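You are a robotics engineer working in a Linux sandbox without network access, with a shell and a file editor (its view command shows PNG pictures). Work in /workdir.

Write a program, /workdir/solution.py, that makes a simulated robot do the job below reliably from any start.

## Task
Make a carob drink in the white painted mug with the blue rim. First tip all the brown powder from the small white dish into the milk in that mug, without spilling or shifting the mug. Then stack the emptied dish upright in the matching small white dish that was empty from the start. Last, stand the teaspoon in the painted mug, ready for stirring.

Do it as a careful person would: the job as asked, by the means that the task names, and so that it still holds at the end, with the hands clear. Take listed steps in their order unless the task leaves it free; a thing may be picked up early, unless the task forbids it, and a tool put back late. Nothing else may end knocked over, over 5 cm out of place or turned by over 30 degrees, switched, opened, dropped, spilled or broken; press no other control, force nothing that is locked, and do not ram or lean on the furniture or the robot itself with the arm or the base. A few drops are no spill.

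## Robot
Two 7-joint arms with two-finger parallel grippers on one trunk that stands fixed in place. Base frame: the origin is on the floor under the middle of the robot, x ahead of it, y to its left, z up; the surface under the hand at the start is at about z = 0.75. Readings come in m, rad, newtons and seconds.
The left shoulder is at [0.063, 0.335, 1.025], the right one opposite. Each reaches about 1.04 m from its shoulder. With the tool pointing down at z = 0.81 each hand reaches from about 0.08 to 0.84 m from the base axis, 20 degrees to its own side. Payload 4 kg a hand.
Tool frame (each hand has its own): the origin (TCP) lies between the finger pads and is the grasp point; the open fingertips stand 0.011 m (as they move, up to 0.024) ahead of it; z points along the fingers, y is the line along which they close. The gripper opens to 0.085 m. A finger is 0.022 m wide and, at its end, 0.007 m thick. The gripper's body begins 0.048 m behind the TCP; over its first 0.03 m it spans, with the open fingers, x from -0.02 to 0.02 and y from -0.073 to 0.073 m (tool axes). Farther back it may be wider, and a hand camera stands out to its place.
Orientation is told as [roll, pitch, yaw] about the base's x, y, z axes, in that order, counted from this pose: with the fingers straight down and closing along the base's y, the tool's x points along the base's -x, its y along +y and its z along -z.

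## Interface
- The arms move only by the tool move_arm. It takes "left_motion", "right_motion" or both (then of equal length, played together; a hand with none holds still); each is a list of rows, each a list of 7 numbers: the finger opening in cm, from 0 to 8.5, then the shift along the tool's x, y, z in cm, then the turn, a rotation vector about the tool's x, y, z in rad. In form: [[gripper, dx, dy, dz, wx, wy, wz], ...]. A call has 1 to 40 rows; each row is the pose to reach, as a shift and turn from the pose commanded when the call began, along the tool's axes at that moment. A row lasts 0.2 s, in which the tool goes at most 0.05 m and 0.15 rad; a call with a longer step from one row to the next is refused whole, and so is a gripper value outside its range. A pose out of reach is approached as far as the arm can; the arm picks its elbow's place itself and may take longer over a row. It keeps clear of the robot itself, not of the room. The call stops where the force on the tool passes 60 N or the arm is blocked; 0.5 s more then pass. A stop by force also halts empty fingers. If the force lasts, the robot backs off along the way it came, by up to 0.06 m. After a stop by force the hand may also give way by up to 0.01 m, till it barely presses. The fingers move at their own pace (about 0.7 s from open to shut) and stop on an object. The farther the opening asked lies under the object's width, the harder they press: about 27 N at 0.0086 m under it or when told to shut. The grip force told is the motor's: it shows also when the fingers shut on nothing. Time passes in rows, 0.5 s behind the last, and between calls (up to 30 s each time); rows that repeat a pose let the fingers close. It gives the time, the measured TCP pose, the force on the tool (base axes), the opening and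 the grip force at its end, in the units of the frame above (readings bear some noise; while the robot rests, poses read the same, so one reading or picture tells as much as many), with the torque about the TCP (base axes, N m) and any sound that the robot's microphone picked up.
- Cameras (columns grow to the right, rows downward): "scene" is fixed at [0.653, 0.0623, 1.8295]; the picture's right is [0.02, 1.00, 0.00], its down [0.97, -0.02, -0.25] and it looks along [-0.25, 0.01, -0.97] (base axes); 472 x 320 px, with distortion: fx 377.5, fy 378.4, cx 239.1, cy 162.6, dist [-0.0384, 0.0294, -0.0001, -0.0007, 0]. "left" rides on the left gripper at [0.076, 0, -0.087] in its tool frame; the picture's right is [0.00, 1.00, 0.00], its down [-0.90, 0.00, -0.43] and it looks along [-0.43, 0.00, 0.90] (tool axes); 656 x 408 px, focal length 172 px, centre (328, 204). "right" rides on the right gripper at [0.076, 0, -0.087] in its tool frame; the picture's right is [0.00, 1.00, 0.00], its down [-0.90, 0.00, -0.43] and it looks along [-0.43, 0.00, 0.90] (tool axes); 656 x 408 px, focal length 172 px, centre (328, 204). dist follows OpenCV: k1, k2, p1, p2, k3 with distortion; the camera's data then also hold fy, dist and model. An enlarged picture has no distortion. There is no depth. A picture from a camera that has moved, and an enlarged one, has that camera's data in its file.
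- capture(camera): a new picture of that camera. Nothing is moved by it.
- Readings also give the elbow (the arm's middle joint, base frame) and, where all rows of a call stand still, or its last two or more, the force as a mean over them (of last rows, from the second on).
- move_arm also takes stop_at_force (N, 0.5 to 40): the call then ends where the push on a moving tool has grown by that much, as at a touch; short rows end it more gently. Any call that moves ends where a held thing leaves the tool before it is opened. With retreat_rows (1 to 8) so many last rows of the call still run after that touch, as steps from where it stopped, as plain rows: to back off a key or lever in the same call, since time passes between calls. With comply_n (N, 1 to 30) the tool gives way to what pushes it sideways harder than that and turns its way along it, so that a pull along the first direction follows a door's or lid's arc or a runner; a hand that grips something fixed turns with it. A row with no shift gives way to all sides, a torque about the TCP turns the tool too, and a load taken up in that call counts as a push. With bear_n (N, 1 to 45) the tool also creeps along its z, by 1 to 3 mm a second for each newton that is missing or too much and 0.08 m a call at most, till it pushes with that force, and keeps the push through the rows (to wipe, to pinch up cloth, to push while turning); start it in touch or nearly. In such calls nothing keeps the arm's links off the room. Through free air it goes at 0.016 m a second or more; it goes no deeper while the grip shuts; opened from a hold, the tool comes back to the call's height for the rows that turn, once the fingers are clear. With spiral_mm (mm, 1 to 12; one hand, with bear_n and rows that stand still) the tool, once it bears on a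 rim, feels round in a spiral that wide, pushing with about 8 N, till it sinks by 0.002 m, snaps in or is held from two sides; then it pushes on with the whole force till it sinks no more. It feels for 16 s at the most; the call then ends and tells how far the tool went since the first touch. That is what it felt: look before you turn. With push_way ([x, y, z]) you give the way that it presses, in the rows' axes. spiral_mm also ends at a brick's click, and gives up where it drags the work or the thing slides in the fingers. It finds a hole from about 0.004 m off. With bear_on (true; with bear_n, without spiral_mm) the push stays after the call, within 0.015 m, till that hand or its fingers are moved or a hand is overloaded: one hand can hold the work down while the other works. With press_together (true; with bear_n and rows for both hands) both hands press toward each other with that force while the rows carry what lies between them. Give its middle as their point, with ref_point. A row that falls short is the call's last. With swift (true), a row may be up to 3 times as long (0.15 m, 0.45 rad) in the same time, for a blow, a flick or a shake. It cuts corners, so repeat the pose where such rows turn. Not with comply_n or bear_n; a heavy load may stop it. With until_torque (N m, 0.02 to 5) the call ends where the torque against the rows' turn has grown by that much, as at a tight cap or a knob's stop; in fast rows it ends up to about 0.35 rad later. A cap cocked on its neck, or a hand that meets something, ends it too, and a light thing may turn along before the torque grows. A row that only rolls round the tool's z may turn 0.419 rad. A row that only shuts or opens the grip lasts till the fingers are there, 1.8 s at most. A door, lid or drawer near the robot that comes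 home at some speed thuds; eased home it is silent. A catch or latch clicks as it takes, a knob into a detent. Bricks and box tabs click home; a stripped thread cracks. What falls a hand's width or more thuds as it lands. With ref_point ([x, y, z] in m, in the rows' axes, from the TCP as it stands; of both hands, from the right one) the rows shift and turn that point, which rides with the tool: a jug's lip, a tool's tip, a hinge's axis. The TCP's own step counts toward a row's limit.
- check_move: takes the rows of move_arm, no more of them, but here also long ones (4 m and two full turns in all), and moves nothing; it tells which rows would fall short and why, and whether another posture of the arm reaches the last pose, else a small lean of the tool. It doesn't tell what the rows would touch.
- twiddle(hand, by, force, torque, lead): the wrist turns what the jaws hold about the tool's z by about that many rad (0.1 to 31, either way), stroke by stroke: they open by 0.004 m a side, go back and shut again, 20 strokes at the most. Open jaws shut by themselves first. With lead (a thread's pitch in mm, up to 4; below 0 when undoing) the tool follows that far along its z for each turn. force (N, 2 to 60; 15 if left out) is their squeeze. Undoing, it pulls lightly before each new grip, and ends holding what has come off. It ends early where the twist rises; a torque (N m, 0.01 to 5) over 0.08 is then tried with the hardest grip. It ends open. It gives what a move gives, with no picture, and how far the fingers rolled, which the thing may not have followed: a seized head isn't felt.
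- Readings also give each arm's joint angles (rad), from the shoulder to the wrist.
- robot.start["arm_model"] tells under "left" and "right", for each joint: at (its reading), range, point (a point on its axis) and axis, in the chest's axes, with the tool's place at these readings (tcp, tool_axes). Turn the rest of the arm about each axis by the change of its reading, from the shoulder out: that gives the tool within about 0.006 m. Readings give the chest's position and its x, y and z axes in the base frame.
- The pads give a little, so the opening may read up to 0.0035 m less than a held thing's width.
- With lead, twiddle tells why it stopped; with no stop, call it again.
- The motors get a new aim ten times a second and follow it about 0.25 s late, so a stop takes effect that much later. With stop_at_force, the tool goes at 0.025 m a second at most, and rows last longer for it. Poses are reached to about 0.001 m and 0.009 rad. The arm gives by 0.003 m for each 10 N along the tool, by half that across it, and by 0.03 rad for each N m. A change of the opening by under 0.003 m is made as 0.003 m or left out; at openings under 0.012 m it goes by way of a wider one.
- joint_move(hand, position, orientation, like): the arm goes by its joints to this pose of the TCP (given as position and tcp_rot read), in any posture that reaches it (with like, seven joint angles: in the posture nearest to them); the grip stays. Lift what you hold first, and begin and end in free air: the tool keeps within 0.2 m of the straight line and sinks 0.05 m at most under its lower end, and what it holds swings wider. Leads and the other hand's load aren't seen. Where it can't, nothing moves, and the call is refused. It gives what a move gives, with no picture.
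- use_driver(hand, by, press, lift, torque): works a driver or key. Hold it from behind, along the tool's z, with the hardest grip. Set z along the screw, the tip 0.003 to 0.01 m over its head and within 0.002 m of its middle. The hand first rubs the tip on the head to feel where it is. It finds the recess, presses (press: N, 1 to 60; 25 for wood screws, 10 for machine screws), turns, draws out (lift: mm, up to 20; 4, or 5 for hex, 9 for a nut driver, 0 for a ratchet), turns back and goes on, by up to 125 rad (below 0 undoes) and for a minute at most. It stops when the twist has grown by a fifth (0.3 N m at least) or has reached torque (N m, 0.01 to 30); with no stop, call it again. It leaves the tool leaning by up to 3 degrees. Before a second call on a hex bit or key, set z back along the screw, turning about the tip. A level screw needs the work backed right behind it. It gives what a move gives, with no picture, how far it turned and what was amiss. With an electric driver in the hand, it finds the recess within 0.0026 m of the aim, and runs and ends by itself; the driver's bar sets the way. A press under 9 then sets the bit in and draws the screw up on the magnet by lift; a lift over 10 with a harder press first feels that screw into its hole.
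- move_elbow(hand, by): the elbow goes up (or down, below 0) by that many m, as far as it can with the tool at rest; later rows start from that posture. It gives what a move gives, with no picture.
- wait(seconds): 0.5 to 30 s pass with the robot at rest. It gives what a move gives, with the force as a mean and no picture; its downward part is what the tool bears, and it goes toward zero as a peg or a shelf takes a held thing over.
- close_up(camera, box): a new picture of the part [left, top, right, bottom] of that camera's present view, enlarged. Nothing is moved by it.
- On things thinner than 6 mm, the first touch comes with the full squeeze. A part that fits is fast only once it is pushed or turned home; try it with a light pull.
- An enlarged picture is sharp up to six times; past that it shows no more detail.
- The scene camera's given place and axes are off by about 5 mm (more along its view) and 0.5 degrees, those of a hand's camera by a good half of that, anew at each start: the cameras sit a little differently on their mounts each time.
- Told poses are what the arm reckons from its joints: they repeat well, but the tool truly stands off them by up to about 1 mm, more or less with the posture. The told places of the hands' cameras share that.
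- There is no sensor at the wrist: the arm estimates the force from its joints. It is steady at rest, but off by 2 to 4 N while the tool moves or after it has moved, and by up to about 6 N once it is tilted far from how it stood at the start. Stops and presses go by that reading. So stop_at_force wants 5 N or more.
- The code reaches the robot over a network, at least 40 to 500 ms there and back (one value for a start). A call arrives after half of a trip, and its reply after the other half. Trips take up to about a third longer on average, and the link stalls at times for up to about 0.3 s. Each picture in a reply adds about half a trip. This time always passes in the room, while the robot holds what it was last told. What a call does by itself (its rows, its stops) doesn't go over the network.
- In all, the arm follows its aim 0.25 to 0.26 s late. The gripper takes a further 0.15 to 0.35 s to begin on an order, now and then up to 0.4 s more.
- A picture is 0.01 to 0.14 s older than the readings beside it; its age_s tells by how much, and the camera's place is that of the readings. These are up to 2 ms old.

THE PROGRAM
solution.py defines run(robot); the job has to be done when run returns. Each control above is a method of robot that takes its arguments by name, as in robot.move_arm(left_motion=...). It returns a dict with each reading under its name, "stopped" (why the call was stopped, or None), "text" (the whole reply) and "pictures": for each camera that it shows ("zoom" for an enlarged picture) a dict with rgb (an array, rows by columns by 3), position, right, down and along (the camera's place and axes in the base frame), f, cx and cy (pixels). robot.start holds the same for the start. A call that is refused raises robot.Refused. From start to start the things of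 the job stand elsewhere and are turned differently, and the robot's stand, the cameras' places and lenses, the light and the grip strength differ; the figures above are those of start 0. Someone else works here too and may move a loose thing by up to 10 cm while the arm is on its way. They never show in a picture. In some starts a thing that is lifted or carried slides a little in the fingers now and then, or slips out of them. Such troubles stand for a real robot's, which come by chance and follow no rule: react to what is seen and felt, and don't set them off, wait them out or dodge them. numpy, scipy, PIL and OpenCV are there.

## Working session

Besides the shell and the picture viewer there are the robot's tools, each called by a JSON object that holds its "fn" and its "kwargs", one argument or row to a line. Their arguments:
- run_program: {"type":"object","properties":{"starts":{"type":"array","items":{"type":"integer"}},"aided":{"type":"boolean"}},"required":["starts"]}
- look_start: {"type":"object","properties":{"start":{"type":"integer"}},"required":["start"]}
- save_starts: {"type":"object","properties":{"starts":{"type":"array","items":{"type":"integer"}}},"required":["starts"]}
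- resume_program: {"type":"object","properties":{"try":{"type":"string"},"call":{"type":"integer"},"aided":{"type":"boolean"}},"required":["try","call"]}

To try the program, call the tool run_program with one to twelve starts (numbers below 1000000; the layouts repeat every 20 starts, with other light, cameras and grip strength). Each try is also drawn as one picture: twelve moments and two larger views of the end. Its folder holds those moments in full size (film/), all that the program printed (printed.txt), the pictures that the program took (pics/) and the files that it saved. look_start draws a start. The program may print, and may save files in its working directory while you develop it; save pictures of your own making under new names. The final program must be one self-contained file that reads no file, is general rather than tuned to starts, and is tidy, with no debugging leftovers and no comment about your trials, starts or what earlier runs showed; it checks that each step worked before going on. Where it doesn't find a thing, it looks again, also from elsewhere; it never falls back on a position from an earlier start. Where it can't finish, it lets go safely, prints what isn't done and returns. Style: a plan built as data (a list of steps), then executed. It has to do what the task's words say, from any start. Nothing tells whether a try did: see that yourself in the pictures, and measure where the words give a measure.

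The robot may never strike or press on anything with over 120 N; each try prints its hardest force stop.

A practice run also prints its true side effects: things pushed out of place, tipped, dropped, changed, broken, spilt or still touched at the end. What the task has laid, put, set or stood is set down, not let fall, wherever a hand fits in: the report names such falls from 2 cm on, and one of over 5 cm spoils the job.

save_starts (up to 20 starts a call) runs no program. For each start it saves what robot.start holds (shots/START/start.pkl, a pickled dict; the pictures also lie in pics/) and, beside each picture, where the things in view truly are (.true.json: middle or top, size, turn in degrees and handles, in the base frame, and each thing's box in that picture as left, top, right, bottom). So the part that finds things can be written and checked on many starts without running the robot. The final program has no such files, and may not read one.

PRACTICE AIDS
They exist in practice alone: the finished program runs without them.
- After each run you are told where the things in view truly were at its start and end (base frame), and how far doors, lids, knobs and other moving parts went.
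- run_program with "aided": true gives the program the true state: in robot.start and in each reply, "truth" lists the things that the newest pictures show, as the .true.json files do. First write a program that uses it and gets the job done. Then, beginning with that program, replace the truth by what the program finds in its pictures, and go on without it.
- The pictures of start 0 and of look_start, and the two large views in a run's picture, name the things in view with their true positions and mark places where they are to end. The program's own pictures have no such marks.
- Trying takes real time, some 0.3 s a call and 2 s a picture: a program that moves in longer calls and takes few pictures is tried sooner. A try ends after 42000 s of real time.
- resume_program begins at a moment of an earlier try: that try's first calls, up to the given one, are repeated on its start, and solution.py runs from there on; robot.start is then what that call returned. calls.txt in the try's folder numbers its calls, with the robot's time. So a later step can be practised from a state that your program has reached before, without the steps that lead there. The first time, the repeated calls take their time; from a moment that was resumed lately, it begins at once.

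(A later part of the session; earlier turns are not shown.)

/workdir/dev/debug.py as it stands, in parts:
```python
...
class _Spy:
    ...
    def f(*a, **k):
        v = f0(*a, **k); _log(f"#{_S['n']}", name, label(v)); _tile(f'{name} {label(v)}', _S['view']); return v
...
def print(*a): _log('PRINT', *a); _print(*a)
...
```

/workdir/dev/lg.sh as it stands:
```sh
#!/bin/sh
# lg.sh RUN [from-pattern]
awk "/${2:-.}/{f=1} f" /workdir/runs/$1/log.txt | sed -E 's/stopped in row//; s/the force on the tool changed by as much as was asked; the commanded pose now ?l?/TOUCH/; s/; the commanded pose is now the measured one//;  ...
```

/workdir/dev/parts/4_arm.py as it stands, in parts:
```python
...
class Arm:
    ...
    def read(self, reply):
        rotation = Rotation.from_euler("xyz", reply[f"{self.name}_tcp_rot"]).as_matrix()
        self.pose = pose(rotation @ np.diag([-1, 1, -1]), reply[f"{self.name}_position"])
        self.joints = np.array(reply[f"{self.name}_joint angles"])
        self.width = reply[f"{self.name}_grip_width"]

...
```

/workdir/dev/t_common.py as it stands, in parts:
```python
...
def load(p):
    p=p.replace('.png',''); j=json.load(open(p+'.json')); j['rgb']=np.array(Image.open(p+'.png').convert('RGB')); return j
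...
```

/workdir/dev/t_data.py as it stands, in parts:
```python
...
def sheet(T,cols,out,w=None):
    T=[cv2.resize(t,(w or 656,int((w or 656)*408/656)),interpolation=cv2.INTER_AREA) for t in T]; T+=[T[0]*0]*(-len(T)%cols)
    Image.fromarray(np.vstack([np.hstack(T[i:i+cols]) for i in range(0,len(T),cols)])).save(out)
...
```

{"fn": "run_program", "kwargs": {
  "starts": [100,101,102,103,104,105,106,107,108,109]
}}

```text
start 100: the program ran to its end; ended at 350 s after 177 calls; force stops 0; side effects: none; picture: runs/023_start100/film.png
truly, at the start (base frame, m): small dish middle [0.659, 0.037, 0.763], turned -174.0 degrees; painted mug middle [0.516, 0.014, 0.801], turned -12.0 degrees; small dish middle [0.61, 0.329, 0.763], turned -108.0 degrees; teaspoon middle [0.458, -0.193, 0.757], turned -92.0 degrees
truly, at the end (base frame, m): small dish middle [0.604, 0.329, 0.784], turned 146.0 degrees; painted mug middle [0.516, 0.014, 0.801], turned -12.0 degrees; small dish middle [0.604, 0.329, 0.763], turned -106.0 degrees; teaspoon middle [0.512, 0.013, 0.819], turned 164.0 degrees; kitchen scale tare button middle [0.584, 0.44, 0.769], slid to -0.0 (shut 0.0, open 0.002); coaster middle [0.607, -0.385, 0.753], turned -78.0 degrees
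truly, parts that move: kitchen scale tare button slides from 0 (shut) to 2 (open) mm: -0 at the start, -0 to -0 on the way, -0 at the end
pick up the teaspoon: the teaspoon is no longer where it was
pick up the teaspoon: the teaspoon was missed by the fingers
pick up the teaspoon: the teaspoon slipped out of the fingers
pick up the teaspoon: the teaspoon was missed by the fingers

start 101: the program ran to its end; ended at 180 s after 89 calls; force stops 0; side effects: none; picture: runs/023_start101/film.png
truly, at the start (base frame, m): small dish middle [0.621, 0.168, 0.763], turned 136.0 degrees; painted mug middle [0.578, 0.0, 0.801], turned -28.0 degrees; small dish middle [0.777, 0.199, 0.763], turned 44.0 degrees; teaspoon middle [0.595, -0.201, 0.757], turned 100.0 degrees; coaster middle [0.543, -0.335, 0.753], turned -78.0 degrees; lid middle [0.683, 0.325, 0.849], turned -75.0 degrees
truly, at the end (base frame, m): small dish middle [0.773, 0.2, 0.784], turned 115.0 degrees; painted mug middle [0.578, 0.0, 0.801], turned -28.0 degrees; small dish middle [0.773, 0.2, 0.763], turned 43.0 degrees; teaspoon middle [0.569, 0.005, 0.816], turned 151.0 degrees; kitchen scale tare button middle [0.52, 0.49, 0.769], slid to -0.0 (shut 0.0, open 0.002); coaster middle [0.543, -0.335, 0.753], turned -78.0 degrees; lid middle [0.683, 0.325, 0.849], turned -75.0 degrees; kitchen scale middle [0.603, 0.55, 0.759], turned -87.0 degrees; carob jar middle [0.683, 0.325, 0.801], turned -75.0 degrees
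truly, parts that move: kitchen scale tare button slides from 0 (shut) to 2 (open) mm: -0 at the start, -0 to -0 on the way, -0 at the end; syrup bottle flip lid turns from 0 (shut) to 150 (open) degrees: -0 at the start, -0 to -0 on the way, -0 at the end

start 102: the program ran to its end; ended at 213 s after 89 calls; force stops 0; side effects: none; picture: runs/023_start102/film.png
truly, at the start (base frame, m): small dish middle [0.721, 0.309, 0.763], turned -148.0 degrees; painted mug middle [0.592, 0.079, 0.801], turned -23.0 degrees; small dish middle [0.878, 0.157, 0.763], turned -43.0 degrees; teaspoon middle [0.59, -0.236, 0.757], turned 121.0 degrees
truly, at the end (base frame, m): small dish middle [0.875, 0.159, 0.784], turned -156.0 degrees; painted mug middle [0.592, 0.079, 0.801], turned -23.0 degrees; small dish middle [0.875, 0.159, 0.763], turned -42.0 degrees; teaspoon middle [0.587, 0.077, 0.819], turned 147.0 degrees; kitchen scale tare button middle [0.68, 0.44, 0.769], slid to -0.0 (shut 0.0, open 0.002)
truly, parts that move: kitchen scale tare button slides from 0 (shut) to 2 (open) mm: -0 at the start, -0 to -0 on the way, -0 at the end

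start 103: the program ran to its end; ended at 340 s after 186 calls; force stops 0; side effects: none; picture: runs/023_start103/film.png
truly, at the start (base frame, m): small dish middle [0.742, 0.132, 0.763], turned -61.0 degrees; painted mug middle [0.476, -0.185, 0.801], turned 22.0 degrees; small dish middle [0.514, 0.324, 0.763], turned -38.0 degrees; teaspoon middle [0.668, -0.275, 0.757], turned 16.0 degrees
truly, at the end (base frame, m): small dish middle [0.506, 0.325, 0.783], turned -39.0 degrees; painted mug middle [0.476, -0.185, 0.801], turned 22.0 degrees; small dish middle [0.506, 0.325, 0.763], turned -39.0 degrees; teaspoon middle [0.465, -0.206, 0.82], turned 84.0 degrees; kitchen scale tare button middle [0.612, 0.44, 0.769], slid to -0.0 (shut 0.0, open 0.002); coaster middle [0.635, -0.385, 0.753], turned -78.0 degrees
truly, parts that move: kitchen scale tare button slides from 0 (shut) to 2 (open) mm: -0 at the start, -0 to -0 on the way, -0 at the end; syrup bottle flip lid turns from 0 (shut) to 150 (open) degrees: -0 at the start, -0 to -0 on the way, -0 at the end
stand the teaspoon in the mug: the teaspoon slipped out of the fingers
stand the teaspoon in the mug: the teaspoon is no longer where it was
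stand the teaspoon in the mug: the teaspoon slipped out of the fingers

start 104: the program ran to its end; ended at 298 s after 146 calls; force stops 0; side effects: none; picture: runs/023_start104/film.png
truly, at the start (base frame, m): small dish middle [0.637, 0.214, 0.763], turned 110.0 degrees; painted mug middle [0.525, 0.053, 0.801], turned -83.0 degrees; small dish middle [0.813, 0.105, 0.763], turned -113.0 degrees; teaspoon middle [0.59, -0.258, 0.757], turned -19.0 degrees
truly, at the end (base frame, m): small dish middle [0.808, 0.109, 0.785], turned 100.0 degrees; painted mug middle [0.525, 0.053, 0.801], turned -83.0 degrees; small dish middle [0.807, 0.108, 0.763], turned -110.0 degrees; teaspoon middle [0.518, 0.08, 0.818], turned -93.0 degrees
truly, parts that move: kitchen scale tare button slides from 0 (shut) to 2 (open) mm: -0 at the start, -0 to -0 on the way, -0 at the end
pick up the teaspoon: the teaspoon was missed by the fingers
stand the teaspoon in the mug: the teaspoon slipped out of the fingers

start 105: the program ran to its end; ended at 246 s after 119 calls; force stops 0; side effects: none; picture: runs/023_start105/film.png
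truly, at the start (base frame, m): small dish middle [0.401, 0.132, 0.763], turned 128.0 degrees; painted mug middle [0.429, -0.006, 0.801], turned 31.0 degrees; small dish middle [0.851, 0.169, 0.763], turned 36.0 degrees; teaspoon middle [0.558, -0.191, 0.757], turned 8.0 degrees
truly, at the end (base frame, m): small dish middle [0.854, 0.162, 0.785], turned -92.0 degrees; painted mug middle [0.429, -0.006, 0.801], turned 31.0 degrees; small dish middle [0.854, 0.161, 0.763], turned 37.0 degrees; teaspoon middle [0.407, -0.03, 0.82], turned 62.0 degrees; kitchen scale tare button middle [0.611, 0.49, 0.769], slid to -0.0 (shut 0.0, open 0.002); coaster middle [0.634, -0.335, 0.753], turned -78.0 degrees
truly, parts that move: kitchen scale tare button slides from 0 (shut) to 2 (open) mm: -0 at the start, -0 to -0 on the way, -0 at the end; syrup bottle flip lid turns from 0 (shut) to 150 (open) degrees: -0 at the start, -0 to -0 on the way, -0 at the end
stand the teaspoon in the mug: the teaspoon slipped out of the fingers

start 106: the program ran to its end; ended at 256 s after 134 calls; force stops 0; side effects: none; picture: runs/023_start106/film.png
truly, at the start (base frame, m): small dish middle [0.602, 0.283, 0.763], turned 81.0 degrees; painted mug middle [0.539, -0.063, 0.801], turned 79.0 degrees; small dish middle [0.725, 0.109, 0.763], turned -63.0 degrees; teaspoon middle [0.414, -0.146, 0.757], turned 92.0 degrees
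truly, at the end (base frame, m): small dish middle [0.718, 0.107, 0.783], turned 73.0 degrees; painted mug middle [0.539, -0.063, 0.801], turned 79.0 degrees; small dish middle [0.718, 0.107, 0.763], turned -62.0 degrees; teaspoon middle [0.55, -0.092, 0.818], turned 148.0 degrees; kitchen scale tare button middle [0.672, 0.503, 0.769], slid to -0.0 (shut 0.0, open 0.002)
truly, parts that move: kitchen scale tare button slides from 0 (shut) to 2 (open) mm: -0 at the start, -0 to -0 on the way, -0 at the end
pick up the teaspoon: the teaspoon slipped out of the fingers
stand the teaspoon in the mug: the teaspoon slipped out of the fingers

start 107: the program ran to its end; ended at 213 s after 88 calls; force stops 0; side effects: none; picture: runs/023_start107/film.png
truly, at the start (base frame, m): small dish middle [0.456, 0.294, 0.763], turned -97.0 degrees; painted mug middle [0.501, 0.066, 0.801], turned 3.0 degrees; small dish middle [0.676, 0.063, 0.763], turned -28.0 degrees; teaspoon middle [0.451, -0.34, 0.757], turned -151.0 degrees; coaster middle [0.589, -0.385, 0.753], turned -78.0 degrees
truly, at the end (base frame, m): small dish middle [0.671, 0.063, 0.784], turned -101.0 degrees; painted mug middle [0.501, 0.066, 0.801], turned 3.0 degrees; small dish middle [0.671, 0.063, 0.763], turned -29.0 degrees; teaspoon middle [0.477, 0.073, 0.817], turned -54.0 degrees; kitchen scale tare button middle [0.566, 0.441, 0.769], slid to -0.0 (shut 0.0, open 0.002); coaster middle [0.589, -0.385, 0.753], turned -78.0 degrees; kitchen scale middle [0.649, 0.5, 0.759], turned -87.0 degrees
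truly, parts that move: kitchen scale tare button slides from 0 (shut) to 2 (open) mm: -0 at the start, -0 to -0 on the way, -0 at the end; syrup bottle flip lid turns from 0 (shut) to 150 (open) degrees: -0 at the start, -0 to -0 on the way, -0 at the end
stand the teaspoon in the mug: the teaspoon slipped out of the fingers

start 108: the program ran to its end; ended at 243 s after 140 calls; force stops 0; side effects: none; picture: runs/023_start108/film.png
truly, at the start (base frame, m): small dish middle [0.436, 0.194, 0.763], turned -113.0 degrees; painted mug middle [0.496, -0.105, 0.801], turned -108.0 degrees; small dish middle [0.529, 0.339, 0.763], turned 85.0 degrees; teaspoon middle [0.756, -0.135, 0.757], turned -42.0 degrees
truly, at the end (base frame, m): small dish middle [0.521, 0.34, 0.785], turned -106.0 degrees; painted mug middle [0.496, -0.105, 0.801], turned -108.0 degrees; small dish middle [0.521, 0.34, 0.763], turned 86.0 degrees; teaspoon middle [0.497, -0.073, 0.82], turned -73.0 degrees
truly, parts that move: kitchen scale tare button slides from 0 (shut) to 2 (open) mm: -0 at the start, -0 to -0 on the way, -0 at the end
pick up the teaspoon: the teaspoon is no longer where it was
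stand the teaspoon in the mug: it has not worked
stand the teaspoon in the mug: no clear way is within reach
stand the teaspoon in the mug: the teaspoon is no longer where it was

start 109: the program ran to its end; ended at 192 s after 89 calls; force stops 0; side effects: none; picture: runs/023_start109/film.png
truly, at the start (base frame, m): small dish middle [0.52, 0.3, 0.763], turned -3.0 degrees; painted mug middle [0.576, 0.045, 0.801], turned 81.0 degrees; small dish middle [0.743, 0.108, 0.763], turned 137.0 degrees; teaspoon middle [0.434, 0.091, 0.757], turned -78.0 degrees
truly, at the end (base frame, m): small dish middle [0.74, 0.106, 0.784], turned 4.0 degrees; painted mug middle [0.576, 0.045, 0.801], turned 81.0 degrees; small dish middle [0.74, 0.106, 0.763], turned 138.0 degrees; teaspoon middle [0.564, 0.041, 0.82], turned -59.0 degrees; kitchen scale tare button middle [0.588, 0.491, 0.769], slid to -0.0 (shut 0.0, open 0.002); coaster middle [0.611, -0.335, 0.753], turned -78.0 degrees
truly, parts that move: kitchen scale tare button slides from 0 (shut) to 2 (open) mm: -0 at the start, -0 to -0 on the way, -0 at the end
```

```bash
cd /workdir; dev/lg.sh 023_start108 "ROUTE teaspoon" | grep -v "ROUTE None" | cut -c8-130 | tail -22; for s in 100 104; do echo == $s; dev/lg.sh 023_start$s "ROUTE teaspoon" | grep -v "ROUTE None" | grep -B4 "missed" | cut -c8-130; done; for s in 100 101 102 103 104 105 106 107 108 109; do echo $s $(grep -h powder_left runs/023_start$s/log.txt | awk '{print $4}') $(grep -h sight runs/023_start$s/log.txt | tail -1 | awk '{print $4,$NF}') $(grep -h handle runs/023_start$s/log.txt | awk '{print $4}'); done
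```

```text
#88 ROUTE teaspoon right hold0 cost 3.1 [285 7 2] 0s q [ 0.55 1.05 -0.14 0.96 0.5 1.32 1.03]
#90 see mug by right: ok 0.80/1.00 d=0.7 at [ 0.502 -0.089 0.75 ] tilt 0.0
#91 hold 0.77/0.58 (far 0.76) w=0.0088 d=[ 3. 0.8 -1.3] r=[-0.2 -0.6 0.3] at [ 0.634 -0.115 0.88 ] tilt 0.9
#94 EXTRA 19 (right): TOUCH [0.4991, -0.0825, 0.8719] F [-1.0, 1.3, 1.2] w 0.0088
#104 handle 0.45
#105 see teaspoon by right: NO 0.69/1.00 d=4.8 [1] at [0.736 0.512 0.75 ] tilt 0.0
#106 see teaspoon by scene: NO 0.65/1.00 d=11.5 [3] at [0.739 0.523 0.75 ] tilt 0.0
#107 see teaspoon by right: NO 0.70/1.00 d=1.0 [0] at [0.783 0.514 0.75 ] tilt 0.0
#108 see teaspoon by scene: NO 0.63/1.00 d=3.2 [3] at [0.782 0.517 0.75 ] tilt 0.0
#109 see teaspoon by left: NO 0.66/1.00 d=3.9 [2] at [0.638 0.588 0.75 ] tilt 0.0
#110 see teaspoon by right: NO 0.67/1.00 d=2.1 [2] at [0.645 0.581 0.75 ] tilt 0.0
#111 see teaspoon by right: NO 0.60/1.00 d=6.3 [3] at [ 0.766 -0.453 0.75 ] tilt 0.0
#112 see teaspoon by scene: NO 0.76/1.00 d=7.8 [1] at [ 0.789 -0.441 0.75 ] tilt 0.0
#113 see teaspoon by left: NO 0.42/1.00 d=6.7 [0] at [ 0.759 -0.582 0.75 ] tilt 0.0
#114 see teaspoon by scene: ok 0.58/1.00 d=4.9 [3] at [ 0.765 -0.582 0.75 ] tilt 0.0
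PRINT stand the teaspoon in the mug: it has not worked
PRINT stand the teaspoon in the mug: no clear way is within reach
MAP calibrated [True, True]
#130 ROUTE teaspoon right hold7 cost 13.3 [0 2] [401 270 7] 1s q [-0.71 0.74 -0.26 1.47 -0.38 0.62 0.49]
#131 see teaspoon by right: NO 0.49/1.00 d=19.1 [3] at [ 0.757 -0.599 0.75 ] tilt 0.0
PRINT stand the teaspoon in the mug: the teaspoon is no longer where it was
#140 handle 0.54
== 100
#92 see teaspoon by right: ok 0.81/1.00 d=3.9 [3] at [ 0.539 -0.222 0.75 ] tilt 0.0
#94 see teaspoon by right: ok 0.77/0.99 d=1.5 [3] at [ 0.539 -0.224 0.75 ] tilt 0.0
#96 EXTRA 13 (right): TOUCH [0.539, -0.1785, 0.7756] F [3.0, -0.4, -0.4] w 0.0226
#98 EXTRA 1 (right): the held thing left the tool [0.5389, -0.1781, 0.7777] F [1.9, 1.6, 2.4] w 0.0
PRINT pick up the teaspoon: the teaspoon was missed by the fingers

#132 see teaspoon by right: ok 0.79/1.00 d=3.1 [3] at [ 0.565 -0.222 0.75 ] tilt 0.0
#134 see teaspoon by right: ok 0.78/0.93 d=0.9 [3] at [ 0.564 -0.221 0.75 ] tilt 0.0
#136 EXTRA 14 (right): TOUCH [0.5628, -0.1765, 0.7755] F [1.8, -0.7, 1.4] w 0.0218
#138 EXTRA 1 (right): the held thing left the tool [0.5633, -0.1758, 0.7778] F [2.6, 0.7, 0.2] w 0.0
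PRINT pick up the teaspoon: the teaspoon was missed by the fingers
== 104
#64 see teaspoon by left: ok 0.77/1.00 d=2.5 [0] at [ 0.588 -0.258 0.75 ] tilt 0.0
#66 see teaspoon by left: ok 0.71/1.00 d=2.9 [0] at [ 0.585 -0.257 0.75 ] tilt 0.0
#68 EXTRA 16 (left): TOUCH [0.5386, -0.2421, 0.7762] F [-1.4, 1.3, 0.8] w 0.022
#70 EXTRA 1 (left): the held thing left the tool [0.5389, -0.2427, 0.7784] F [-2.3, 0.8, 3.7] w 0.0
PRINT pick up the teaspoon: the teaspoon was missed by the fingers
100 21.2mm2 18.8mm2 19.5mm2 11.2mm2 0.80/1.00 5.9 0.07 0.10 0.15 0.09 0.64
101 0.0mm2 0.82/1.00 0.4 0.59
102 0.0mm2 0.79/1.00 4.6 0.63
103 0.0mm2 0.76/1.00 1.5 0.18 0.21 0.20 0.19 0.65
104 0.0mm2 0.84/1.00 2.5 0.19 0.19 0.40
105 10.0mm2 2.5mm2 1.2mm2 0.84/1.00 1.1 0.07 0.67
106 0.0mm2 0.80/1.00 0.3 0.10 0.10 0.58
107 0.0mm2 0.79/1.00 1.4 0.61
108 0.0mm2 0.68/1.00 1.2 0.16 0.45 0.54
109 0.0mm2 0.83/1.00 4.5 0.52
```

```bash
cd /workdir && grep -h "powder_left\|ROUTE powder" runs/023_start10[05]/log.txt | cut -c1-110; ls runs/023_start100/pics | head -50 | tr '\n' ' '; grep -n "handle" runs/023_start10[48]/log.txt
```

```text
  77.0 #22 ROUTE powder dish left hold4 cost 12.1 [300   2] [240  35 148   2] [285  35] 25s q [-0.63  1.03 -0.
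  89.2 #31 ROUTE powder dish left hold0 cost 9.5 [225  35 148   2] [285  35] 1s q [-0.11  1.37 -0.61  0.71 -0.
 109.5 #41 powder_left 21.2mm2
 116.4 #45 powder_left 18.8mm2
 123.3 #49 powder_left 19.5mm2
 130.2 #53 powder_left 11.2mm2
 144.9 #60 ROUTE powder dish left hold0 cost 1.7 [270  35] 0s q [-0.79  1.16 -0.66  0.91 -0.23  1.62  1.9 ]
  74.0 #22 ROUTE powder dish left hold4 cost 11.4 [240   2] [210  35 148   2] [45 35] 21s q [-0.35  1.02 -0.44
  84.8 #31 ROUTE powder dish left hold0 cost 9.1 [210  35 148   2] [15 35] 1s q [-0.3   1.04 -0.48  1.61 -0.49
 106.2 #41 powder_left 10.0mm2
 112.8 #45 powder_left 2.5mm2
 119.5 #49 powder_left 1.2mm2
 135.9 #55 ROUTE powder dish left hold0 cost 4.3 [30 35] 0s q [ 0.23  0.98 -0.69  1.28 -1.55 -1.12  1.09]
000_left.json 000_left.png 000_right.json 000_right.png 000_scene.json 000_scene.png 006_zoom.json 006_zoom.png 007_zoom.json 007_zoom.png 008_zoom.json 008_zoom.png 009_zoom.json 009_zoom.png 010_scene.json 010_scene.png 016_zoom.json 016_zoom.png 017_zoom.json 017_zoom.png 018_scene.json 018_scene.png 019_zoom.json 019_zoom.png 021_zoom.json 021_zoom.png 023_zoom.json 023_zoom.png 025_zoom.json 025_zoom.png 030_zoom.json 030_zoom.png 033_zoom.json 033_zoom.png 038_zoom.json 038_zoom.png 043_zoom.json 043_zoom.png 045_zoom.json 045_zoom.png 046_zoom.json 046_zoom.png 049_zoom.json 049_zoom.png 053_zoom.json 053_zoom.png 058_zoom.json 058_zoom.png 063_zoom.json 063_zoom.png runs/023_start104/log.txt:36: 176.9 #80 handle 0.19
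runs/023_start104/log.txt:45: 217.1 #102 handle 0.19
runs/023_start104/log.txt:55: 273.8 #130 handle 0.40
runs/023_start108/log.txt:34: 152.5 #75 handle 0.16
runs/023_start108/log.txt:45: 205.1 #104 handle 0.45
runs/023_start108/log.txt:67: 242.1 #140 handle 0.54
```

```bash
cd /workdir && cat >> dev/t_data.py <<'E'
def pic(run,n):
    calls=[l.split() for l in open(f'/workdir/runs/{run}/calls.txt')]; shots=[int(c[0]) for c in calls if c and c[0].isdigit() and c[3] in('close_up','capture')]
    files=sorted((f for f in glob.glob(f'/workdir/runs/{run}/pics/*.png') if '/000_' not in f),key=lambda f:int(f.split('/')[-1].split('_')[0])); assert len(files)==len(shots),(len(files),len(shots))
    return load(files[shots.index(n)])
E
python3 - <<'E'
exec(open('/workdir/dev/t_data.py').read())
T=[pic('023_start100',n)['rgb'] for n in (41,53)]+[pic('023_start105',41)['rgb']]
try: T+=[pic('023_start104',n)['rgb'] for n in (128,129,130)]+[pic('023_start108',n)['rgb'] for n in (102,103,104)]
except Exception as e: print(e)
sheet(T,3,'/workdir/pics/c.png',560)
E
```

```text
(no output)
```

View /workdir/pics/c.png

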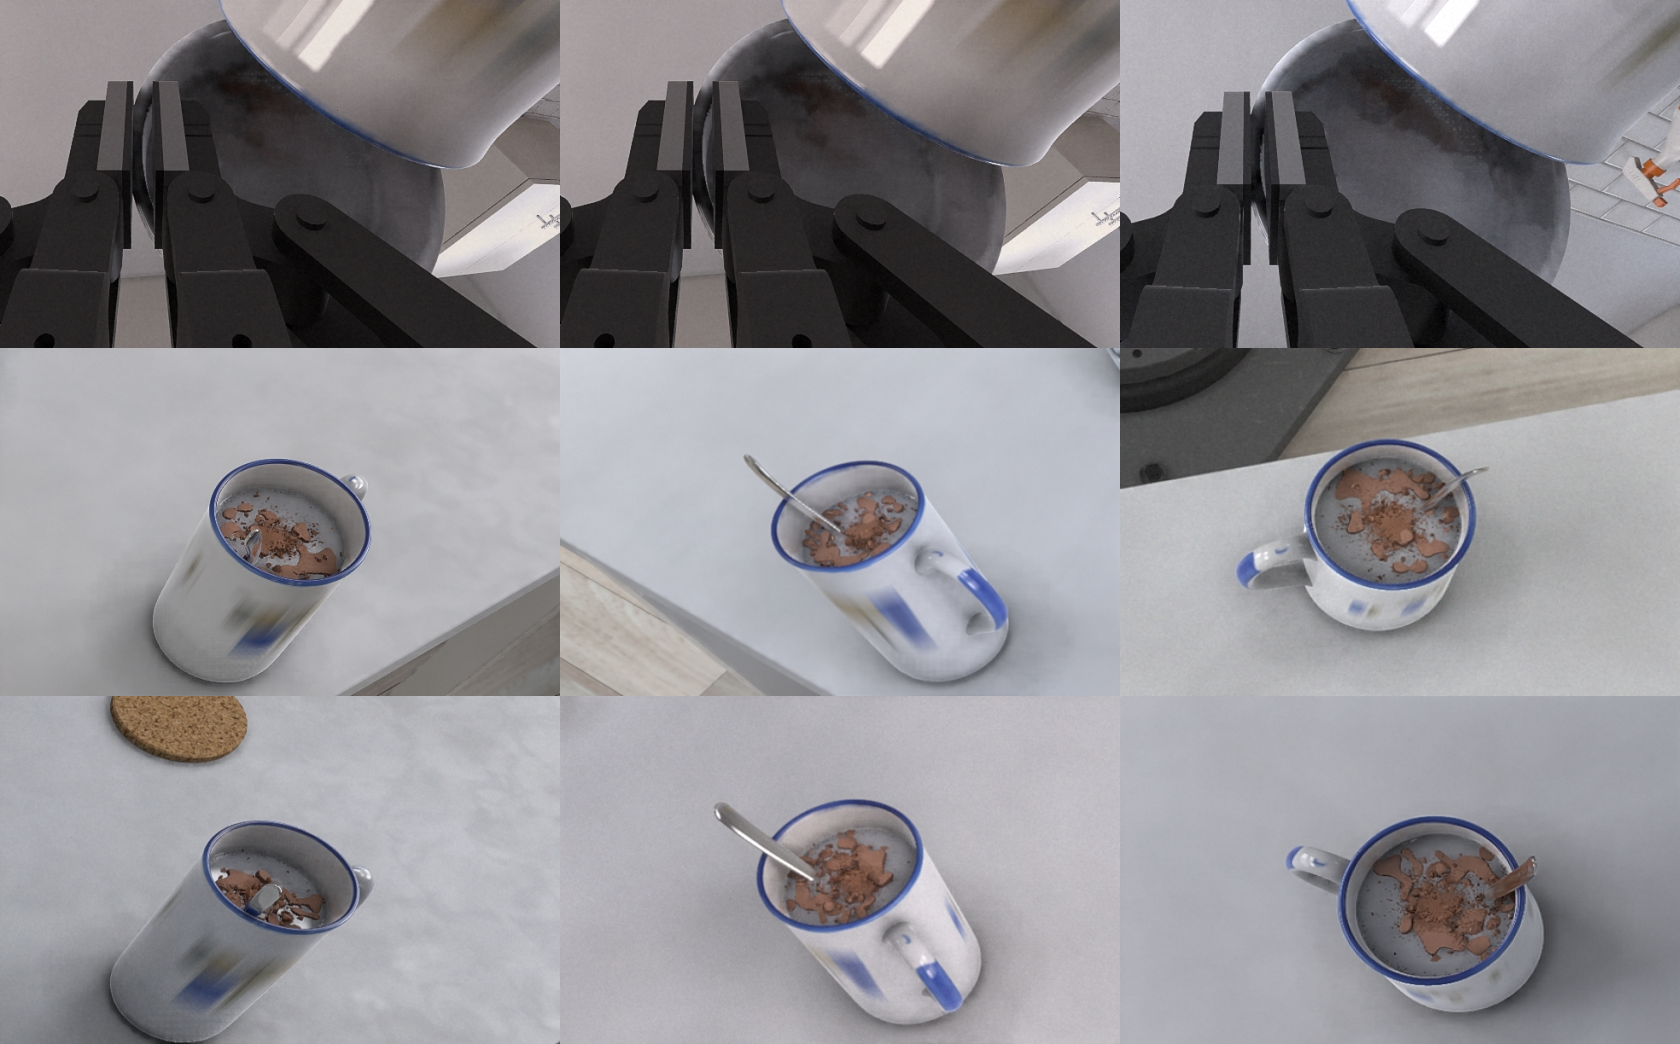

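```bash
cd /workdir && ls dev dev/parts && wc -l dev/parts/* && cat dev/build.sh
```

```text
dev:
base.py
build.sh
collect.py
debug.py
debug_truth.py
exp_grip.py
exp_slip.py
exp_spoon.py
geo.py
kin_test.py
lg.sh
mont.py
par.sh
parts
sub.py
t_all.py
t_cal.py
t_cal2.py
t_cand.py
t_cand2.py
t_cand3.py
t_col.py
t_common.py
t_data.py
t_fit.py
t_hm.py
t_hold.py
t_hold2.py
t_hold3.py
t_map.py
t_map2.py
t_mug.py
t_park.py
t_plan.py
t_s58.py
t_s58b.py
t_s58c.py
t_search.py
t_sfit.py
t_spoonplan.py
two.sh
x_collect.py

dev/parts:
1_head.py
2_vision.py
3_things.py
4_arm.py
5_planner.py
6_job.py
7_motions.py
8_steps.py
  141 dev/parts/1_head.py
  215 dev/parts/2_vision.py
  121 dev/parts/3_things.py
  212 dev/parts/4_arm.py
  170 dev/parts/5_planner.py
  125 dev/parts/6_job.py
  153 dev/parts/7_motions.py
  263 dev/parts/8_steps.py
 1400 total
#!/bin/sh
cd /workdir; cat dev/parts/*.py > solution.py
for x in "$@"; do cat dev/$x.py >> solution.py; done
python3 -m py_compile solution.py && wc -l solution.py
```

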